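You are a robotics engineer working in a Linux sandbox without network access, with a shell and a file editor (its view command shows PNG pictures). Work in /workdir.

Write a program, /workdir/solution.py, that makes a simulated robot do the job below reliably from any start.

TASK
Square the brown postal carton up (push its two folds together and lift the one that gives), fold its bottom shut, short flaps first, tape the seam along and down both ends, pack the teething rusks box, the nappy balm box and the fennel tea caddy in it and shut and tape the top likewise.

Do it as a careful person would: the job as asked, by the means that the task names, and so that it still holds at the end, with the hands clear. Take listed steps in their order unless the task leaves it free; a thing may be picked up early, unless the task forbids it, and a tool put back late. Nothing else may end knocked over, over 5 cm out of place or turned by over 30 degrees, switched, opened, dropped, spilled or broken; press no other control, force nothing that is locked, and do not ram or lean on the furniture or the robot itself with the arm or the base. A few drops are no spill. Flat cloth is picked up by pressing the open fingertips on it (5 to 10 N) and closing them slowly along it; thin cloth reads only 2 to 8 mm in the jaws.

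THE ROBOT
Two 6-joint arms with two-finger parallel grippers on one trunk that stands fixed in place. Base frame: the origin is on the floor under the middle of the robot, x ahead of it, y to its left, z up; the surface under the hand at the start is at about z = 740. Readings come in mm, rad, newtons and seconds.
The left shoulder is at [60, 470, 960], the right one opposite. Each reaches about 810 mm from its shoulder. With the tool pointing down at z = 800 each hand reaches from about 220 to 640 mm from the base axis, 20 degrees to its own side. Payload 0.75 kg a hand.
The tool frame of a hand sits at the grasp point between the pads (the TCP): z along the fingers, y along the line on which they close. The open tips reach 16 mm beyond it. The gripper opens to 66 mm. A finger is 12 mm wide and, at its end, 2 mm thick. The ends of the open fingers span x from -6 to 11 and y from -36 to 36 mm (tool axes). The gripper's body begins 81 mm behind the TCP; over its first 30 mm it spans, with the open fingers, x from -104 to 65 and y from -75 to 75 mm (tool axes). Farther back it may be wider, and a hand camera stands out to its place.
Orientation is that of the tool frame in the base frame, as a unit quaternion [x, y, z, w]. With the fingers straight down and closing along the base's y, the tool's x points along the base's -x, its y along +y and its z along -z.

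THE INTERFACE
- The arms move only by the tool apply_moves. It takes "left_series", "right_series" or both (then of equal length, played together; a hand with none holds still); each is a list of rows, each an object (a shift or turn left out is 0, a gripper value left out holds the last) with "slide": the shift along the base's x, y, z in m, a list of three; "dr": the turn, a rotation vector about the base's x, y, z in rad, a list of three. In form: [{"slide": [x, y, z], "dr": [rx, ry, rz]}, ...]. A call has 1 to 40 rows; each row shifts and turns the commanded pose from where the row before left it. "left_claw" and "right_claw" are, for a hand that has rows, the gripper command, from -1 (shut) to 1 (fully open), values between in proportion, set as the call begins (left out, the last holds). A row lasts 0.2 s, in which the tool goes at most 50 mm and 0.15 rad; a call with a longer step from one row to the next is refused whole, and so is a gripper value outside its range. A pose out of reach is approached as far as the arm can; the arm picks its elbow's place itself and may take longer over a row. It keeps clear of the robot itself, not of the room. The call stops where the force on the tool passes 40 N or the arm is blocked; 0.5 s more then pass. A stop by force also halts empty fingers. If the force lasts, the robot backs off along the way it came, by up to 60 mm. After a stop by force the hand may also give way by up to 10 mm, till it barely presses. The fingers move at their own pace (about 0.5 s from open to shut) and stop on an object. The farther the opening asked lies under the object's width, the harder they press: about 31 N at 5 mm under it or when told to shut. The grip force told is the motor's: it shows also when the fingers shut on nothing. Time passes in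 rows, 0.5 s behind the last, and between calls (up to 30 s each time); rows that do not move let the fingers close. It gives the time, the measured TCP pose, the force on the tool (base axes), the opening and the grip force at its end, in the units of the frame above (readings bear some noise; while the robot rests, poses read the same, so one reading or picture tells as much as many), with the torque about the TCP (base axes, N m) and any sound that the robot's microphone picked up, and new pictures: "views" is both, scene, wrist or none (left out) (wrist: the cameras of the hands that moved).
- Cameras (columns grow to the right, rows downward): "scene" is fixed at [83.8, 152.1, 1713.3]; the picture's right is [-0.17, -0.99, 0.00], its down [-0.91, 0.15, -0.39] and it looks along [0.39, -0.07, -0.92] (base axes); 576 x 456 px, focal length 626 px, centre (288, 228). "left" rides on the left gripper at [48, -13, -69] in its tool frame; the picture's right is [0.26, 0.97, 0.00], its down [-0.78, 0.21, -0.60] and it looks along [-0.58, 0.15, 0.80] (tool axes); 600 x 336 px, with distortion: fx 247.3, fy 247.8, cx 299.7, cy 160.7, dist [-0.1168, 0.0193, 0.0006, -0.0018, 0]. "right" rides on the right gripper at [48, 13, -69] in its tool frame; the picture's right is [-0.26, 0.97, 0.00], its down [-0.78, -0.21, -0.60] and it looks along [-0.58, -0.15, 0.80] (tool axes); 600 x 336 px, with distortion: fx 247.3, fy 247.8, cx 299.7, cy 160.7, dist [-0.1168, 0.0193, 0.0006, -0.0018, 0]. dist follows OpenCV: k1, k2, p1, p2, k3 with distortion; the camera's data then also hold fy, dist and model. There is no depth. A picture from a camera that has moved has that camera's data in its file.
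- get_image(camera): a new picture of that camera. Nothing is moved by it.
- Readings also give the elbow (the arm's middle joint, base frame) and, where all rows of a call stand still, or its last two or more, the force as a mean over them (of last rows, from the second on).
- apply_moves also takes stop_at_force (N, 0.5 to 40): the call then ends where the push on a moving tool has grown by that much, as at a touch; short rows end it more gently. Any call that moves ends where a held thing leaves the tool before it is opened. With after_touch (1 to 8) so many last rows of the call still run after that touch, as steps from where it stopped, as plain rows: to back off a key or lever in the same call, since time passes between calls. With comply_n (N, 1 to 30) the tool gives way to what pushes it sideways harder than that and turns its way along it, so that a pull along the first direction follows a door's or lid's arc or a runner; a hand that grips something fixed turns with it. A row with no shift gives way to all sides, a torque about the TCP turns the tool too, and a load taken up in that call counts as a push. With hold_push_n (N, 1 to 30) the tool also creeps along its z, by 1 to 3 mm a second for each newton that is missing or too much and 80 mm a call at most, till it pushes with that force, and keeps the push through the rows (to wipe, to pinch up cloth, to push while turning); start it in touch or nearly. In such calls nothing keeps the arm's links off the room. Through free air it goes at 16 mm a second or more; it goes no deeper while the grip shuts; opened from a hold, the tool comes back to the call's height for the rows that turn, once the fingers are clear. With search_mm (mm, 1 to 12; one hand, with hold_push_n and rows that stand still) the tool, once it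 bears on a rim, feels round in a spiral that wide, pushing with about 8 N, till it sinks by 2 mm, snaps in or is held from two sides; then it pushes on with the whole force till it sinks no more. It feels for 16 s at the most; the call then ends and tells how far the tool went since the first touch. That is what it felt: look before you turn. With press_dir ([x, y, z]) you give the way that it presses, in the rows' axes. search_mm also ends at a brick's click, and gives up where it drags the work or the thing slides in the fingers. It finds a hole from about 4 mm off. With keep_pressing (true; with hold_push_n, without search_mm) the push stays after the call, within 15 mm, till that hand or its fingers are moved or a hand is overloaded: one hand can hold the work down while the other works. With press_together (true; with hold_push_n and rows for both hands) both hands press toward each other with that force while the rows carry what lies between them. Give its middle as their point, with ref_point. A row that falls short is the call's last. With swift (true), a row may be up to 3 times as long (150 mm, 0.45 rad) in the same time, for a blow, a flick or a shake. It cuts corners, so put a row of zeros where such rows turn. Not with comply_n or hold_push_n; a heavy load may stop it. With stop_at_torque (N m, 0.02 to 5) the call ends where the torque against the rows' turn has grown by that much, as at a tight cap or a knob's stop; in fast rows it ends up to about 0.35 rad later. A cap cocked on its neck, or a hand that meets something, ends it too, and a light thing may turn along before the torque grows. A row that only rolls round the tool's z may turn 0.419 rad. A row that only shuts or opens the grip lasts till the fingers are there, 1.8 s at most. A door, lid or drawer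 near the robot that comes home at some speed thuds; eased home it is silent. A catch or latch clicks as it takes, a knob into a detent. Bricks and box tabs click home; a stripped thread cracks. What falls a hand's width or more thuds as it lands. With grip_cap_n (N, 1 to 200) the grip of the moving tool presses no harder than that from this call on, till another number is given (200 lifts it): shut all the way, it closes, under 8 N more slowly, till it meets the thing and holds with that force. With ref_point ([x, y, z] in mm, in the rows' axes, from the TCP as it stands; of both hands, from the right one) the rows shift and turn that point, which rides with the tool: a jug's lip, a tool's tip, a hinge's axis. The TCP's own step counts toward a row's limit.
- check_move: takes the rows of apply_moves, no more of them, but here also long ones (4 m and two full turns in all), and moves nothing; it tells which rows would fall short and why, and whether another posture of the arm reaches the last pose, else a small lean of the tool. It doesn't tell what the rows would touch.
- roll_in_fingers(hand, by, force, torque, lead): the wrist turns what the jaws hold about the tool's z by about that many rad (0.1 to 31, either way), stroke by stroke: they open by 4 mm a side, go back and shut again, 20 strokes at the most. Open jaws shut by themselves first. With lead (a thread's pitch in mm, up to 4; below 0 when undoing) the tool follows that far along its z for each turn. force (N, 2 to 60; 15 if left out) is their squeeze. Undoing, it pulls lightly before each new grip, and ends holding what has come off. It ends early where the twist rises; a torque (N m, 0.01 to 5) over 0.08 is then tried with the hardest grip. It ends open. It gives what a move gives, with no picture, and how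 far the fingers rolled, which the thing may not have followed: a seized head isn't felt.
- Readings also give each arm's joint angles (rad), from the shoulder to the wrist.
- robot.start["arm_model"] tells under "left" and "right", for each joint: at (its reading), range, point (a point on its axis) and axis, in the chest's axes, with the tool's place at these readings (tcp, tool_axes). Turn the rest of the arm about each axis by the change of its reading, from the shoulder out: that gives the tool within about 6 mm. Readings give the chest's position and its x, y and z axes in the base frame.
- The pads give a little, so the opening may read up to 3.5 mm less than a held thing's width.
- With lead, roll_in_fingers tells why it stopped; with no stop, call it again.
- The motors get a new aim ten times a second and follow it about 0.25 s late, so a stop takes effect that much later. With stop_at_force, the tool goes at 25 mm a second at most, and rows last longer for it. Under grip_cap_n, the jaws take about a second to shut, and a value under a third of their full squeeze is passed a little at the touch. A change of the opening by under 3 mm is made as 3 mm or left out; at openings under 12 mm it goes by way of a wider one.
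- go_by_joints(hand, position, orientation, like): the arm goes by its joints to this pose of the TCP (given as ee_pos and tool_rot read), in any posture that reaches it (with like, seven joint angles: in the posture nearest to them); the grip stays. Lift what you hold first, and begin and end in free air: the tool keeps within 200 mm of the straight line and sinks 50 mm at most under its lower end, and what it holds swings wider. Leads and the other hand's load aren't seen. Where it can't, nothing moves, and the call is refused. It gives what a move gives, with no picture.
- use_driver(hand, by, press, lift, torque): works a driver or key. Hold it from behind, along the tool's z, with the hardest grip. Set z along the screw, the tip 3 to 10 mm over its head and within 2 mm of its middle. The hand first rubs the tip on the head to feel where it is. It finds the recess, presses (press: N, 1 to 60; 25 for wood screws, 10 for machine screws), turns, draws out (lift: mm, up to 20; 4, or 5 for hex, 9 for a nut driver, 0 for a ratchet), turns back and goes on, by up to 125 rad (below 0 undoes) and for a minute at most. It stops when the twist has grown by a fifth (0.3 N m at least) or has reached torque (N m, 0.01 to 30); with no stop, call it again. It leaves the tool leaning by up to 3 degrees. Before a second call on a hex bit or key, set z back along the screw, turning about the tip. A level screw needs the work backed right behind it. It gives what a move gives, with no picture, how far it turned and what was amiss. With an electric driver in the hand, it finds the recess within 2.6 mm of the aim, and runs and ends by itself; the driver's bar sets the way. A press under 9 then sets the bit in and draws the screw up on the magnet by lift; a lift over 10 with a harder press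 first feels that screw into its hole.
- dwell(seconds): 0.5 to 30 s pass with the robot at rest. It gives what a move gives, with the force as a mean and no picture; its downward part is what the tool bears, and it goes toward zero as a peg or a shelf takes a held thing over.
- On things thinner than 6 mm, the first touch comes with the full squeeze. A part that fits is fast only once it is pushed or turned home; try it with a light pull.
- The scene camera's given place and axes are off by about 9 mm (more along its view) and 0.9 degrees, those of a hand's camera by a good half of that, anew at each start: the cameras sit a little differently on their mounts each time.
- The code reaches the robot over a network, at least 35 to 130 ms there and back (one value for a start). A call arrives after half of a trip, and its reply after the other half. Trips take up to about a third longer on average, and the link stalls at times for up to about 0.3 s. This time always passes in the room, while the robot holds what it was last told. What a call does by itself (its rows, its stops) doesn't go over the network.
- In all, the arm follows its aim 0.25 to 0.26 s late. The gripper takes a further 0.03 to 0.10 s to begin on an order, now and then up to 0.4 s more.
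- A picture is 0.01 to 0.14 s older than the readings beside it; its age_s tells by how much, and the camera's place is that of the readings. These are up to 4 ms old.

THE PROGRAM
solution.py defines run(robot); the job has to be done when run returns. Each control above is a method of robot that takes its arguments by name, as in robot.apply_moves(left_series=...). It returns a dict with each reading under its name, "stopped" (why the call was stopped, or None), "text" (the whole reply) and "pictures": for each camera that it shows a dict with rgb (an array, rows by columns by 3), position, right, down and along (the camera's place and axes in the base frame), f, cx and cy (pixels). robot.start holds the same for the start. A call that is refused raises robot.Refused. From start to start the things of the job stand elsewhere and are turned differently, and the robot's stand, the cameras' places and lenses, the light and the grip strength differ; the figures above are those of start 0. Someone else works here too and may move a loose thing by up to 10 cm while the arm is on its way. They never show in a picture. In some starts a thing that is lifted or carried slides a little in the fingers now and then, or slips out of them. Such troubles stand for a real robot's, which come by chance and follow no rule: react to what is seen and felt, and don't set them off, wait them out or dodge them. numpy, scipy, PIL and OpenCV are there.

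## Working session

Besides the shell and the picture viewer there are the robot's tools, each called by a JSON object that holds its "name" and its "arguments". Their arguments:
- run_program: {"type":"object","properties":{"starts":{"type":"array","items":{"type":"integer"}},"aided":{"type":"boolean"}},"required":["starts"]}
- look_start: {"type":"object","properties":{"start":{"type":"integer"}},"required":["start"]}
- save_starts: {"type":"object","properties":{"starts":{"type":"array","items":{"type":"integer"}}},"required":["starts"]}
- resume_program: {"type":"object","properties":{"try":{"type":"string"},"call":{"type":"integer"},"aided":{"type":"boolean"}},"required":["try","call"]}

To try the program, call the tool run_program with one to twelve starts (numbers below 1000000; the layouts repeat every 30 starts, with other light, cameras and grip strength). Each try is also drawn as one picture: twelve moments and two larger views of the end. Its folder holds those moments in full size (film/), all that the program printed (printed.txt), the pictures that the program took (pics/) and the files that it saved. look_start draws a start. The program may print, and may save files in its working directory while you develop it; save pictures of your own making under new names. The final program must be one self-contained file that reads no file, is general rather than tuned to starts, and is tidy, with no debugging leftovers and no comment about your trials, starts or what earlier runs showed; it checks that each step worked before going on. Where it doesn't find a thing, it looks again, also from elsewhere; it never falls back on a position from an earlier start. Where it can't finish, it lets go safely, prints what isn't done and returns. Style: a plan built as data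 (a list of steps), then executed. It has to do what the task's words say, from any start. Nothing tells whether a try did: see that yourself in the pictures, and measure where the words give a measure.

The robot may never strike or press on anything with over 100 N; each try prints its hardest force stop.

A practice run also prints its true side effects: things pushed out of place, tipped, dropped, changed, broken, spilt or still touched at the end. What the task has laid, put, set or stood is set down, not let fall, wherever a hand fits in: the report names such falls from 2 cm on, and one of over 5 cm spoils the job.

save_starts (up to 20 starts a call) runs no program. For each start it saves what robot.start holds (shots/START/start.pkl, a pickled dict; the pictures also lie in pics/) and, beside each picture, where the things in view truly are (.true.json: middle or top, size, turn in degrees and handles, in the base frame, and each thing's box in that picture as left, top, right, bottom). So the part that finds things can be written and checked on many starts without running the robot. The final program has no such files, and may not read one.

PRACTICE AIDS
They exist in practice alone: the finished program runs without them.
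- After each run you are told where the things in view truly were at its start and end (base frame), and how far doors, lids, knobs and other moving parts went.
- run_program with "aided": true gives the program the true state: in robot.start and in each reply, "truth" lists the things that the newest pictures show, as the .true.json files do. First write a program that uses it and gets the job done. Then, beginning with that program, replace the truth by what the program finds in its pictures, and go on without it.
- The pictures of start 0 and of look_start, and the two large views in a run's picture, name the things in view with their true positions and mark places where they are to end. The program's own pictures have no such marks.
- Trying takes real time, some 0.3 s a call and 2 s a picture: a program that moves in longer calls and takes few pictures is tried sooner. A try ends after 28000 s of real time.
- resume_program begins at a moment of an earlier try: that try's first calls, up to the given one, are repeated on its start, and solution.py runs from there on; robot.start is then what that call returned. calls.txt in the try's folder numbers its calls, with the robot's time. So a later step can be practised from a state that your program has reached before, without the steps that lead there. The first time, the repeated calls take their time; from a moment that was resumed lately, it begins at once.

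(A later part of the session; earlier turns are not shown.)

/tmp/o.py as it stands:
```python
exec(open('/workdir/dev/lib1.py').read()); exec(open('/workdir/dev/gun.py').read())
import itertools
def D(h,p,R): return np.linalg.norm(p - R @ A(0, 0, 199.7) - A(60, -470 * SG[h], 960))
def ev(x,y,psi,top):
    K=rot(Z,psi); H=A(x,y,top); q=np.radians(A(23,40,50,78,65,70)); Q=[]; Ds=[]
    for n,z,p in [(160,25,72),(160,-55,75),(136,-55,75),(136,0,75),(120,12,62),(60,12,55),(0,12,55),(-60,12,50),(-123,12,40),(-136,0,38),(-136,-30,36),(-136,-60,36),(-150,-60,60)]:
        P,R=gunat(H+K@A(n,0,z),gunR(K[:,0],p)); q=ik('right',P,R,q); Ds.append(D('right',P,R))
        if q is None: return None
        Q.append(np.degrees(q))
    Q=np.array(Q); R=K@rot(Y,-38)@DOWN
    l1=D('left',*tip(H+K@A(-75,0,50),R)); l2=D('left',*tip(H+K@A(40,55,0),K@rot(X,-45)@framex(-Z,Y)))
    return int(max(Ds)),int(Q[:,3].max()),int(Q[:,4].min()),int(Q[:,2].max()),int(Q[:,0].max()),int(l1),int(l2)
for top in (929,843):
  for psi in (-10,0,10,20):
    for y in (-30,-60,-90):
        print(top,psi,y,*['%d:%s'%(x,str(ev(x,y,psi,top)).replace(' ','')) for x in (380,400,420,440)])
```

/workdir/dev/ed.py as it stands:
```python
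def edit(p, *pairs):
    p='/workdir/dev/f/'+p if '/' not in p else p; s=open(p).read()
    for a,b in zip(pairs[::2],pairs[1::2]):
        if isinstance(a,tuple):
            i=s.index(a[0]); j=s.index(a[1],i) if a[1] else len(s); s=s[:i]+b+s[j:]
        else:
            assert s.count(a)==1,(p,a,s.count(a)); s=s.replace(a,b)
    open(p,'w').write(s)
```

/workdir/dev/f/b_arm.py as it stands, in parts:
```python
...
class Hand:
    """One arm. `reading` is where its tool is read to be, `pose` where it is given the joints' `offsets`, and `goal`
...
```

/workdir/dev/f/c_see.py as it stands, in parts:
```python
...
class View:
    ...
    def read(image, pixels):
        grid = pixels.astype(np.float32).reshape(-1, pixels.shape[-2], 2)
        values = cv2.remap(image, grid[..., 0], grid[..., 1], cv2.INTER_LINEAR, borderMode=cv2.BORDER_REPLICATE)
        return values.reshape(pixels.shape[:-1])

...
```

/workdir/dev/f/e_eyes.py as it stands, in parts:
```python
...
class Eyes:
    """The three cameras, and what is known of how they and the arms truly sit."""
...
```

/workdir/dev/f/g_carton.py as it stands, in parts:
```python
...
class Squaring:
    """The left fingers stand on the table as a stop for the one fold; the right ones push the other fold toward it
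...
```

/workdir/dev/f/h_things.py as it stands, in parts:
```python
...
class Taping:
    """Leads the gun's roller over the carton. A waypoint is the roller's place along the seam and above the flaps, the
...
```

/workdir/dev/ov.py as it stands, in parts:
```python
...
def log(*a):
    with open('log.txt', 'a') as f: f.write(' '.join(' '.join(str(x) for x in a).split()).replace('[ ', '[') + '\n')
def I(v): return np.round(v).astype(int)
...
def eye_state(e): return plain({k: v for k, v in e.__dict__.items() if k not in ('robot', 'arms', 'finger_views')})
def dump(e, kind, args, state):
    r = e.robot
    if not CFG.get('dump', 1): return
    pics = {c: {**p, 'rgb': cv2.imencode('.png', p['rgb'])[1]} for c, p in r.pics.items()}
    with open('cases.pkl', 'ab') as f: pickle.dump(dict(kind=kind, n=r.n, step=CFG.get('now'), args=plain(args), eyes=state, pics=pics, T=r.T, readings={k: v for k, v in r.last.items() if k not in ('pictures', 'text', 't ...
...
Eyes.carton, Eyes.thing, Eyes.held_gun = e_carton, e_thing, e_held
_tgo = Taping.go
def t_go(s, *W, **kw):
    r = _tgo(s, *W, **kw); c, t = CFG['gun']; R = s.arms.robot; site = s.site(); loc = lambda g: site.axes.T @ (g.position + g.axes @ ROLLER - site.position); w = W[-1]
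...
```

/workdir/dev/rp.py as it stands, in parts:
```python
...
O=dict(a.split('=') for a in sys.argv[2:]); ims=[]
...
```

```bash
cd /workdir; cat dev/f/h_things.py dev/f/i_plan.py; cat dev/rp.py dev/o.py
```

```text
# ---------------------------------------------------------------- picking things up

def find(job, name, thing):
    """Looks for a thing with a hand's camera, from one place after another."""
    side = HANDS[name]
    for x, y, z in ((290, 340, 1000), (380, 380, 1030), (250, 440, 1030), (350, 220, 1080)):
        job.arms.swing(**{name: Pose(vec(x, side * y, z), DOWN)})
        seen = job.eyes.thing(name, thing._replace(x=x + 140, y=side * y), 220)
        if seen:
            return seen
    raise Trouble(f"the {thing.name} isn't to be seen")


def close_in(job, name, thing, grasp, opening):
    """Finds a thing and lowers the open fingers round it, looking again on the way; gives the thing as it lies."""
    arms, backward = job.arms, grasp.axes[:, 0] * vec(1, 1, 0)
    for _ in range(3):
        arms.grip(**{name: OPEN})
        thing = find(job, name, thing)
        for move, above, back in ((arms.swing, 130, 45), (arms.fly, 55, 25)):
            move(thing.site(), **{name: moved(grasp, above * Z + back * backward)})
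            seen = job.eyes.thing(name, thing, 25)
            if not seen or np.hypot(seen.x - thing.x, seen.y - thing.y) > 25:
                arms.fly(thing.site(), **{name: moved(grasp, 150 * Z)})
                break
            thing = seen
        else:
            arms.grip(**{name: opening})
            arms.fly(thing.site(), 15, **{name: moved(grasp, 42 * Z)})
            arms.go(thing.site(), 8, **{name: grasp})
            return thing
    raise Trouble(f"the {thing.name} doesn't stay put")


# ---------------------------------------------------------------- packing

FLOOR = 747.0


def pack(job, good, height, width, grasp, turn, spots):
    """Carries one of the goods into the carton, lowers it at the first of `spots` and shoves it on to the second.
    `grasp` is how deep the fingers take it, how far they lean and how far they are off its middle."""
    arms, (depth, lean, off) = job.arms, grasp
    grasp = tip_at(vec(off, 0, height - depth), rot(Y, lean) @ axes_zx(-Z, -X))
    good = close_in(job, "left", good._replace(yaw=-90), grasp, width + 18)
    arms.grip(15, left=0)

    def set_down(frame):
        arms.go(frame, 4, left=[moved(grasp, 6 * Z), moved(grasp, -2 * Z)])
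        arms.grip(left=width + 12)
        job.put_back = None

    def put_back():
        arms.fly(good.site(), 15, left=[moved(grasp, 200 * Z), moved(grasp, 20 * Z)])
        set_down(good.site())

    def check_grip():
        check(abs(arms.left.opening - width) < 6, f"the {good.name} isn't in the fingers")

    def inside(spot, above=0):
        frame = within(job.carton.site(), Pose(vec(*spot, 0), rot(Z, turn - 90)))
        return frame._replace(position=at_height(frame.position, FLOOR + above))

    check_grip()
    arms.go(good.site(), 8, left=moved(grasp, 30 * Z))
    job.put_back = put_back
    lifted, over = moved(good.site(), 156 * Z), inside(spots[0], 198)
    passing = Pose(over.position + 200 * Y, slerp(lifted.axes, over.axes, 0.6))
    arms.fly(speed=25, left=[within(frame, grasp) for frame in (lifted, passing)])
    job.look()
    arms.fly(inside(spots[0], 198), 25, left=grasp)
    check_grip()
    arms.fly(inside(spots[0], 50), 15, left=grasp)
    arms.go(speed=6, left=[within(frame, grasp) for frame in (inside(spots[0], 8), inside(spots[1], 6))])
    check_grip()
    set_down(inside(spots[1]))
    way_out = inside(spots[1], 30), inside(mix(vec(*spots[1]), vec(*spots[0]), 0.4), 70), inside(spots[1], 160)
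    arms.fly(speed=15, left=[within(frame, grasp) for frame in way_out])
    body = corners_of(place(good.solids, *inside(spots[1])[:2]))
    points = np.random.default_rng(0).dirichlet([1 / len(body)] * len(body), 300) @ body
    seen = np.nansum(job.eyes.colour_at("left", good.colour, points)[0] > 0.5)
    check(seen > 5, f"the {good.name} isn't to be seen in the carton")
    arms.fly(moved(inside(spots[1], 183), 200 * Y), left=grasp)


# ---------------------------------------------------------------- taping

ROLLER, ROLLER_RADIUS, GUN_WEIGHT, GUN_CENTRE = vec(142.5, -51.5, 0), 12.0, 3.5, vec(20, 0, 0)


def gun_load(weight):
    return Load(weight, *[GUN_GRIP.axes.T @ (point - GUN_GRIP.position) for point in (GUN_CENTRE, ROLLER)])


def nose_down(pitch):
    return rot(Y, pitch) @ rot(X, 90)


def raising(gun):
    """The grip's path that rears the lying gun up on its nose, so that its weight never twists it in the fingers."""
    lying = gun.site()
    roller, reared = lying.position + lying.axes @ ROLLER, rot(Z, min(5, gun.yaw)) @ nose_down(66)
    path = []
    for t in np.linspace(0, 1, 13):
        axes = slerp(lying.axes, reared, t)
        flat = axes[2, 2]
        height = TABLE + 29 * flat + ROLLER_RADIUS * np.sqrt(max(0, 1 - flat ** 2)) + 150 * max(0, 0.6 - flat)
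        path.append(within(Pose(at_height(roller - 110 * t * lying.axes[:, 0], height) - axes @ ROLLER, axes), GUN_GRIP))
    return path


def take_gun(job):
    arms = job.arms
    gun = close_in(job, "right", GUN, GUN_GRIP, 53)
    job.gun_place = job.gun_place or gun
    arms.grip(right=0)
    check(abs(arms.right.opening - 19) < 5, "the tape gun's handle isn't in the fingers")
    job.put_back = lambda: lay_gun_down(job)
    arms.go(speed=12, turn=0.06, right=raising(gun)[1:])
    arms.right.load = gun_load(GUN_WEIGHT)


def lay_gun_down(job):
    arms, path = job.arms, raising(job.gun_place)[::-1]
    job.put_back = None
    arms.go(speed=20, right=[moved(path[0], 60 * Z), path[0]])
    arms.right.load = gun_load(2)
    arms.go(speed=10, turn=0.06, rest=2, right=path[1:])
    arms.right.load = Load()
    arms.grip(right=53)
    arms.fly(speed=20, right=moved(path[-1], 130 * Z))


class Taping:
    """Leads the gun's roller over the carton. A waypoint is the roller's place along the seam and above the flaps, the
    gun's pitch, and the push along the seam and upward. After each move a look tells where the roller truly is."""

    def __init__(self, job):
        self.job, self.arms = job, job.arms
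        self.shift, self.twist, self.slip = np.zeros(3), np.zeros(3), np.zeros(6)
        self.roller, self.sounds = None, ""

    def site(self):
        return moved(self.job.carton.site(), 5.25 * Z)

    def pose(self, along, above, pitch, push=(0, 0), aside=0):
        axes, force = from_rotvec(self.twist) @ nose_down(pitch), vec(push[0], 0, push[1])
        moment = np.cross(axes @ (ROLLER - GUN_GRIP.position), force)
        moment += np.cross(axes @ (GUN_CENTRE - GUN_GRIP.position), 2 * Z)
        give = rot(Z, moment @ axes[:, 2] / 110)
        position = vec(along, aside, above) + self.shift + axes @ (GUN_GRIP.position - ROLLER)
        return Pose(position, axes @ give @ GUN_GRIP.axes, force)

    def go(self, *waypoints, speed=4, free=(0, 0)):
        """`free` tells whether nothing holds the roller along the seam, and up and down, so that a miss that way can
        be made up for. Gives whether tape was heard to run."""
        self.arms.go(self.site(), speed, rest=2, right=[self.pose(*waypoint) for waypoint in waypoints])
        heard = self.arms.heard
        self.sounds += heard
        gun, self.job.carton, self.slip = self.job.eyes.held_gun(self.job.carton, self.slip)
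        gun = within(inverted(self.site()), gun)
        self.roller = gun.position + gun.axes @ ROLLER
        along, above, pitch, *rest = waypoints[-1]
        wanted = vec(along, rest[1] if len(rest) > 1 else 0, above)
        self.shift -= vec(0.8 * free[0], 0.6, 0.8 * free[1]) * (self.roller - wanted)
        self.twist += 0.4 * vec(1, all(free), 1) * to_rotvec(nose_down(pitch) @ gun.axes.T)
        return "rip" in heard

    def far_end(self):
        self.go((160, 50, 56, (0, 0), -120), speed=25, free=(1, 1))
        self.go((160, 40, 56), speed=20, free=(1, 1))
        self.go((158, 10, 56), (158, -44, 58), speed=8, free=(1, 1))
        self.go((150, -46, 58), speed=8, free=(1, 1))
        pitch, force = 77, 3
        self.go((140, -46, 60, (-1, 0)), (135, -46, pitch, (-force, 0)))
        while "rip" not in self.sounds:
            pitch, force = pitch + 1, force + 1
            check(force < 9, "the tape doesn't take on the far end")
            self.go((135, -46, pitch, (-force, 0)))
        push = (-max(force + 0.8, 5.5), 0)
        self.go((135, -46, pitch, push), (135, -28, pitch, push))
        self.go((135, -6, pitch - 2, push))

    def top(self):
        push = (-1.5, -8)
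        self.go((135, -6, 72), (139, 6, 66), (132, 20, 66))
        self.go((108, 20, 66), free=(1, 1))
        self.go((104, 12, 66), (102, 11, 66, push))
        self.go((78, 11, 66, push))
        hold_aside(self.job)
        along = 78
        while self.roller[0] > -106:
            along -= min(30, self.roller[0] + 111)
            check(along > -150, "the roller doesn't get along the seam")
            self.go((along, 11, 66, push))
        return along

    def near_end(self, along):
        self.go((along, 11, 66), (self.roller[0] - 8, 19, 58), (-132, 18, 40), (-143, 8, 28), free=(1, 1))
        self.go((-142, -8, 28), free=(1, 1))
        force = 6
        while not self.go((-135, -8, 28), (-135, -8, 28, (force, 0))):
            force += 1.5
            check(force < 12, "the tape doesn't take on the near end")
        above = -8
        while self.roller[2] > -40:
            above -= min(14, self.roller[2] + 44)
            check(above > -65, "the roller doesn't get down the near end")
            self.go((-135, above, 28, (force + 1, -1)))
        check("snap" not in self.sounds, "the tape parted on the way")
        self.go((-135, above, 28), (-150, above, 30), (-157, 6, 38))
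        self.go((-165, 60, 45), speed=8)
        self.go((-100, 85, 60, (0, 0), -200), speed=20)
        check("snap" in self.sounds, "the tape wasn't cut")


BESIDE_SEAM = rot(X, -40) @ axes_zx(-Z, -Y)


def hold_aside(job):
    """Once the tape holds the far end, the left hand moves out of the gun's way and presses the left flap."""
    arms, site = job.arms, job.carton.site()
    arms.go(site, 5, rest=0, left=tip_at(vec(-70, 0, 9), HOLDING))
    arms.fly(site, 20, left=[tip_at(vec(-82, 3, 24), HOLDING), tip_at(vec(-90, 110, 50), HOLDING),
                             tip_at(vec(-20, 110, 50), BESIDE_SEAM), tip_at(vec(-10, 62, 25), BESIDE_SEAM)])
    arms.go(site, 4, rest=2, left=[tip_at(vec(-10, 56, 9), BESIDE_SEAM, -force * Z) for force in (0, 15)])


def tape_seam(job):
    arms, site = job.arms, job.carton.site()
    take_gun(job)
    taping = Taping(job)
    taping.far_end()
    taping.near_end(taping.top())
    arms.go(site, 5, rest=0, left=tip_at(vec(-10, 56, 9), BESIDE_SEAM))
    arms.fly(site, 20, left=[tip_at(vec(-10, out, above), BESIDE_SEAM) for out, above in ((62, 40), (170, 120))])
    lay_gun_down(job)
    check_tape(job)


def check_tape(job):
    """All along the seam the tape must show, more orange than the card on either side."""
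    site = job.look().site()
    lines = [vec(*[(along, aside, 5) for along in range(-110, 111, 10)]) @ site.axes.T + site.position
             for aside in (-50, -12, 12, 50)]
    right, *tape, left = job.eyes.colour_at("scene", "orange", *lines)
    bare = np.minimum(*tape) < np.fmin(left, right) + 0.15
    check(bare.sum() < 4, "the tape doesn't cover the seam")
# ---------------------------------------------------------------- the plan

# `back` is by how many steps the plan is wound back when this one fails.
Step = namedtuple("Step", "what action arguments back", defaults=[(), 0])
ATTEMPTS = 4

PLAN = [
    Step("find the carton", survey),
    Step("draw the flat carton into reach", drag_into_reach),
    Step("square the carton up", square_up, back=1),
    Step("stand it bottom up", stand_up),
    Step("spread the long bottom flaps", spread_long_flaps),
    Step("fold the short bottom flaps", fold_bottom_short_flaps),
    Step("turn the seam toward the gun", slide, (385, -70, 11, TURNING)),
    Step("fold the long bottom flaps", fold_bottom_long_flaps),
    Step("hold the bottom shut", hold_shut, back=1),
    Step("tape the bottom", tape_seam, back=2),
    Step("tip the carton over", tip_over),
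    Step("set it on its bottom", set_upright),
    Step("pack the teething rusks box", pack, (RUSKS, 70, 46, (22, -12, 0), 0, ((-20, -13), (-44, -13)))),
    Step("pack the nappy balm box", pack, (BALM, 34, 40, (16, -12, -15), 90, ((45, -12), (-17, -12)))),
    Step("pack the fennel tea caddy", pack, (CADDY, 72, 53, (22, 10, 0), 0, ((-12, 45), (-12, 45)))),
    Step("turn the carton for its short flaps", slide, (358, -55, -25)),
    Step("fold the short top flaps", fold_top_short_flaps),
    Step("turn the seam toward the gun", slide, (385, -70, 13)),
    Step("fold the long top flaps", fold_top_long_flaps),
    Step("hold the top shut", hold_shut, back=1),
    Step("tape the top", tape_seam, back=2),
    Step("take the hands away", Job.stand_clear),
]


def run(robot):
    job, index, failures = Job(robot), 0, [0] * len(PLAN)
    while index < len(PLAN):
        step, job.attempt = PLAN[index], failures[index]
        try:
            step.action(job, *step.arguments)
            job.might_be = []
            index += 1
        except (Trouble, robot.Refused) as trouble:
            print(f"Trying to {step.what}: {trouble}.")
            failures[index] += 1
            for remedy in (job.let_go, job.let_go, job.take_stock)[1:]:
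                try:
                    remedy()
                except (Trouble, robot.Refused) as further:
                    print(f"After that: {further}.")
            if failures[index] == ATTEMPTS:
                print("Not done:", "; ".join(step.what for step in PLAN[index:]))
                return
            index -= step.back
    print("The carton is packed and taped.")
# replay the looks of recorded runs through the running calibration: rp.py RUN[,RUN] [v=kinds] [show=n,n]
exec(open('/workdir/dev/o.py').read())
O=dict(a.split('=') for a in sys.argv[2:]); ims=[]
_loc=Eyes.locate; LAST={}
def loc2(e,views,models):
    r=_loc(e,views,models); LAST.update(views=views,models=models,r=r); return r
Eyes.locate=loc2
for run in sys.argv[1].split(','):
  errors=None; E={'carton':[],'thing':[],'held':[]}; last=-99; t0=time.process_time(); C=cases(run); miss=[]
  for c in C:
    if c['n']>int(O.get('to',9999)): break
    e=eyes_of(c)
    if errors is None:
        errors,cov=np.zeros(30),np.diag(FIRST_DOUBT**2)
        for n in HANDS:

            errors[MOUNT[n]]=e.errors[MOUNT[n]]
    e.errors,e.cov=errors,cov
    for n,h in e.arms.hands.items(): h.correct(np.radians(errors[JOINTS[n]]))
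    a=fancy(c['args']); d=None; k=c['kind']
    try:
      if k=='carton':
        r=e.carton(*a); t=true_carton(c['T'],r)
        if t: d=vec(*r[1:])-vec(*t[1:])
      elif k=='thing':
        r=e.thing(*a); t=true_thing(c['T'],a[1]); check(r or not t,a[1].name[:6])
        if t: d=vec(*r[-3:])-vec(*t[-3:])
      else:
        if c['n']-last>20: slip=np.zeros(6); cc=a[0]
        last=c['n']; t=true_gun(c['T'],e.arms.right.pose); g,cc,slip=e.held_gun(cc,slip); tc=true_carton(c['T'],cc)
        loc=lambda g,k: k.site().axes.T@(g.position+g.axes@ROLLER-k.site().position)
        if t and tc: d=np.r_[loc(g,cc)-loc(t,tc),np.degrees(cc.site().axes.T@to_rotvec(g.axes@t.axes.T)),slip]
    except Trouble as x: miss.append((c['n'],str(x)[:12]))
    errors,cov=e.errors,e.cov
    if d is not None: E[k].append(np.r_[c['n'],np.nan_to_num(d)])
    if k[0] in O.get('v','') and d is not None: print(c['n'],c['step'][:9],len(LAST['views']),I(np.nan_to_num(d)))
    if str(c['n']) in O.get('show','').split(','):
        m=LAST['models'][LAST['r'][0] if LAST['r'] else -1]; x=LAST['r'][1] if LAST['r'] else np.r_[m.guess,np.zeros(18)]; n=len(m.guess)
        ims+=[draw(v,m.parts(x),x[n+6*j:n+6*j+6],1.3 if v.size[1]>400 else 1,(500,330),c['n']) for j,v in enumerate(LAST['views'])]
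  print(run,'miss',miss,'%.1fs'%((time.process_time()-t0)/len(C)),'dq',errors[6:12],errors[18:24])
  for k,L in E.items():
    if L: L=np.array(L)[k=='carton':,:9 if k=='carton' else 7]; print(' ',k,'rms',np.sqrt((L[:,1:]**2).mean(0)),'max',I(np.abs(L[:,1:]).max(0)),'at',I(L[np.abs(L[:,1:]).argmax(0),0]))
if ims: sheet(ims,3)
# offline replay of recorded looks
import glob, sys, os
CFG = dict(truth='', dump=0)
for f in sorted(glob.glob('/workdir/dev/f/*.py')) + ['/workdir/dev/ov.py']: exec(compile(open(f).read(), f, 'exec'))
Eyes.carton, Eyes.thing, Hand.aims = _carton, _thing, _aims
if _held: Eyes.held_gun = _held
def cases(run):
    L = []
    with open(glob.glob('/workdir/runs/%s*' % run)[0] + '/cases.pkl', 'rb') as f:
        while True:
            try: L.append(pickle.load(f))
            except EOFError: return L
def eyes_of(c, **over):
    class R: start = c['readings']
    e = Eyes.__new__(Eyes); e.arms = Arms(R); e.__dict__.update(fancy(c['eyes'])); e.__dict__.update(over)
    e.picture = lambda cam: {**c['pics'][cam], 'rgb': cv2.imdecode(c['pics'][cam]['rgb'], 1)}
    return e
def draw(view, parts, err=None, sc=1., crop=None, text='', more=None):
    im = cv2.resize(view.rgb[..., ::-1], None, fx=sc, fy=sc, interpolation=cv2.INTER_CUBIC if sc > 1 else cv2.INTER_AREA); px = np.zeros((0, 2))
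    for P, colr in ((more, (0, 0, 255)), (parts, None)):
        if not P: continue
        ends, share, n, col = outline(view, P, err, 3)
        px = (view.project(points_on(P, ends, share), err) + .5) * sc - .5
        for p, e in zip(px, col): cv2.circle(im, tuple(np.round(p * 16).astype(int).tolist()), 8, colr or ((0, 255, 0) if e else (255, 255, 0)), -1, cv2.LINE_AA, 4)
    if crop:
        c = np.clip((px.max(0) + px.min(0)) / 2 if len(px) else 0 * view.size, vec(*crop) / 2, vec(*im.shape[1::-1]) - vec(*crop) / 2).astype(int); im = im[c[1] - crop[1] // 2:c[1] + crop[1] // 2, c[0] - crop[0] // 2:c[0] + crop[0] // 2].copy()
    cv2.putText(im, str(text), (3, 12), 0, .45, (0, 255, 255), 1); return im
def sheet(ims, cols, name='a'):
    H = max(i.shape[0] for i in ims); W = max(i.shape[1] for i in ims); S = np.zeros((H * ((len(ims) + cols - 1) // cols), W * cols, 3), np.uint8)
    for k, i in enumerate(ims): S[k // cols * H:k // cols * H + i.shape[0], k % cols * W:k % cols * W + i.shape[1]] = i
    cv2.imwrite('/workdir/pics/%s.png' % name, S)
```

```bash
cd /workdir; cat > /tmp/e.py <<'EOF'
exec(open('dev/ed.py').read())
edit('/workdir/dev/ov.py', "_tgo = Taping.go\n", '''_col = Eyes.colour_at
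def e_col(e, camera, colour, *groups):
    st = eye_state(e); r = _col(e, camera, colour, *groups); dump(e, 'colour', (camera, colour, groups), st)
    if len(r) == 1: log(e.robot.n, 'COLOUR', colour, 'seen', np.nansum(r[0] > .5), 'of', np.isfinite(r[0]).sum())
    else: log(e.robot.n, 'COLOUR tape', I(np.nan_to_num(100 * (np.minimum(r[1], r[2]) - np.fmin(r[0], r[3])), nan=999)))
    return r
Eyes.colour_at = e_col
_span = Squaring.span
def s_span(s):
    v = _span(s); log(s.arms.robot.n, 'span %.1f' % v); return v
Squaring.span = s_span
_tgo = Taping.go
''')
edit('/workdir/dev/rp.py', "    if c['n']>int(O.get('to',9999)): break\n", "    if c['n']>int(O.get('to',9999)): break\n    if c['kind']=='colour': continue\n")
edit('/workdir/dev/o.py', "Eyes.carton, Eyes.thing, Hand.aims = _carton, _thing, _aims", "Eyes.carton, Eyes.thing, Hand.aims, Eyes.colour_at = _carton, _thing, _aims, _col")
EOF
python3 /tmp/e.py; dev/B halt=1; for d in runs/081*; do echo $d; cat $d/log.txt | cut -c1-110; done; df -h /workdir | tail -1; du -sh runs
```

```text
runs/081_start37
===== 0 survey call 0 t0
5 carton 1 lying [397 63 -88 2 0 0 0 0] err [-3.4 -16.5 0.8] [0 0 0 0 0] 0.3s
9 carton 3 lying [397 63 -88 2 0 0 0 0] err [-4.4 -3.9 0.8] [0 0 0 0 0] 0.7s
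13 carton 3 lying [397 63 -88 2 0 0 0 0] err [0.5 -3.6 0.4] [0 0 0 0 0] 0.7s
===== 1 drag_into_reach call 13 t13
18 carton 3 lying [397 63 -88 2 0 0 0 0] err [-0.4 -3.5 0.6] [0 0 0 0 0] 0.7s
29 carton 1 lying [322 26 -91 2 0 0 0 0] err [0.3 -4.7 0.3] [0 0 0 0 0] 0.3s
===== 2 square_up call 29 t34
34 carton 3 lying [322 26 -91 2 0 0 0 0] err [0.1 -2.3 0.3] [0 0 0 0 0] 0.7s
72 carton 1 lying [410 -54 -91 86 0 0 0 0] err [1.2 -1.8 0.6] [0 0 0 0 0] 0.5s
===== 3 stand_up call 72 t172
FAILED SystemError('until') [('run', 1885), ('run', 1723), ('action', 1875)]
runs/081_start43
===== 0 survey call 0 t0
5 carton 1 lying [353 1 -85 2 0 0 0 0] err [32. 10.6 -0.2] [0 0 0 0 0] 0.3s
9 carton 3 lying [353 1 -85 2 0 0 0 0] err [13.1 4.3 -0. ] [0 0 0 0 0] 0.7s
13 carton 3 lying [353 1 -85 2 0 0 0 0] err [9.8 3.6 -0.2] [0 0 0 0 0] 0.7s
17 carton 3 lying [353 1 -85 2 0 0 0 0] err [4.1 2.5 -0.7] [0 0 0 0 0] 0.8s
===== 1 drag_into_reach call 17 t15
22 carton 3 lying [353 1 -85 2 0 0 0 0] err [2.1 2. -0.5] [0 0 0 0 0] 0.8s
33 carton 1 lying [321 14 -90 2 0 0 0 0] err [3. 2.2 -1. ] [0 0 0 0 0] 0.3s
===== 2 square_up call 33 t35
38 carton 3 lying [321 14 -90 2 0 0 0 0] err [1.2 0.6 -0.4] [0 0 0 0 0] 0.7s
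75 carton 1 lying [410 -59 -89 88 0 0 0 0] err [1.2 8.5 -0.3] [-2 0 0 0 0] 0.6s
===== 3 stand_up call 75 t171
FAILED SystemError('until') [('run', 1885), ('run', 1723), ('action', 1875)]
runs/081_start49
===== 0 survey call 0 t0
5 carton 1 lying [368 42 -70 2 0 0 0 0] err [-16.8 9.5 0.7] [0 0 0 0 0] 0.3s
9 carton 3 lying [368 42 -70 2 0 0 0 0] err [-3.1 -2.4 -0.4] [0 0 0 0 0] 0.7s
13 carton 3 lying [368 42 -70 2 0 0 0 0] err [-0.7 -2.1 -0.3] [0 0 0 0 0] 0.7s
17 carton 3 lying [368 42 -70 2 0 0 0 0] err [2.8 -0.6 -0.2] [0 0 0 0 0] 0.8s
===== 1 drag_into_reach call 17 t15
22 carton 3 lying [368 42 -70 2 0 0 0 0] err [2.3 -0.7 -0.1] [0 0 0 0 0] 0.7s
32 carton 1 lying [319 23 -90 2 0 0 0 0] err [3.3 -0.5 -0.5] [0 0 0 0 0] 0.3s
===== 2 square_up call 32 t36
37 carton 3 lying [319 23 -90 2 0 0 0 0] err [2.4 0.9 -0.3] [0 0 0 0 0] 0.7s
75 carton 1 lying [409 -56 -89 86 0 0 0 0] err [0.8 2.2 -0.4] [0 0 0 0 0] 0.6s
===== 3 stand_up call 75 t175
FAILED SystemError('until') [('run', 1885), ('run', 1723), ('action', 1875)]
/dev/vda        252G  3.9G   78G   5% /
2.4G	runs
```

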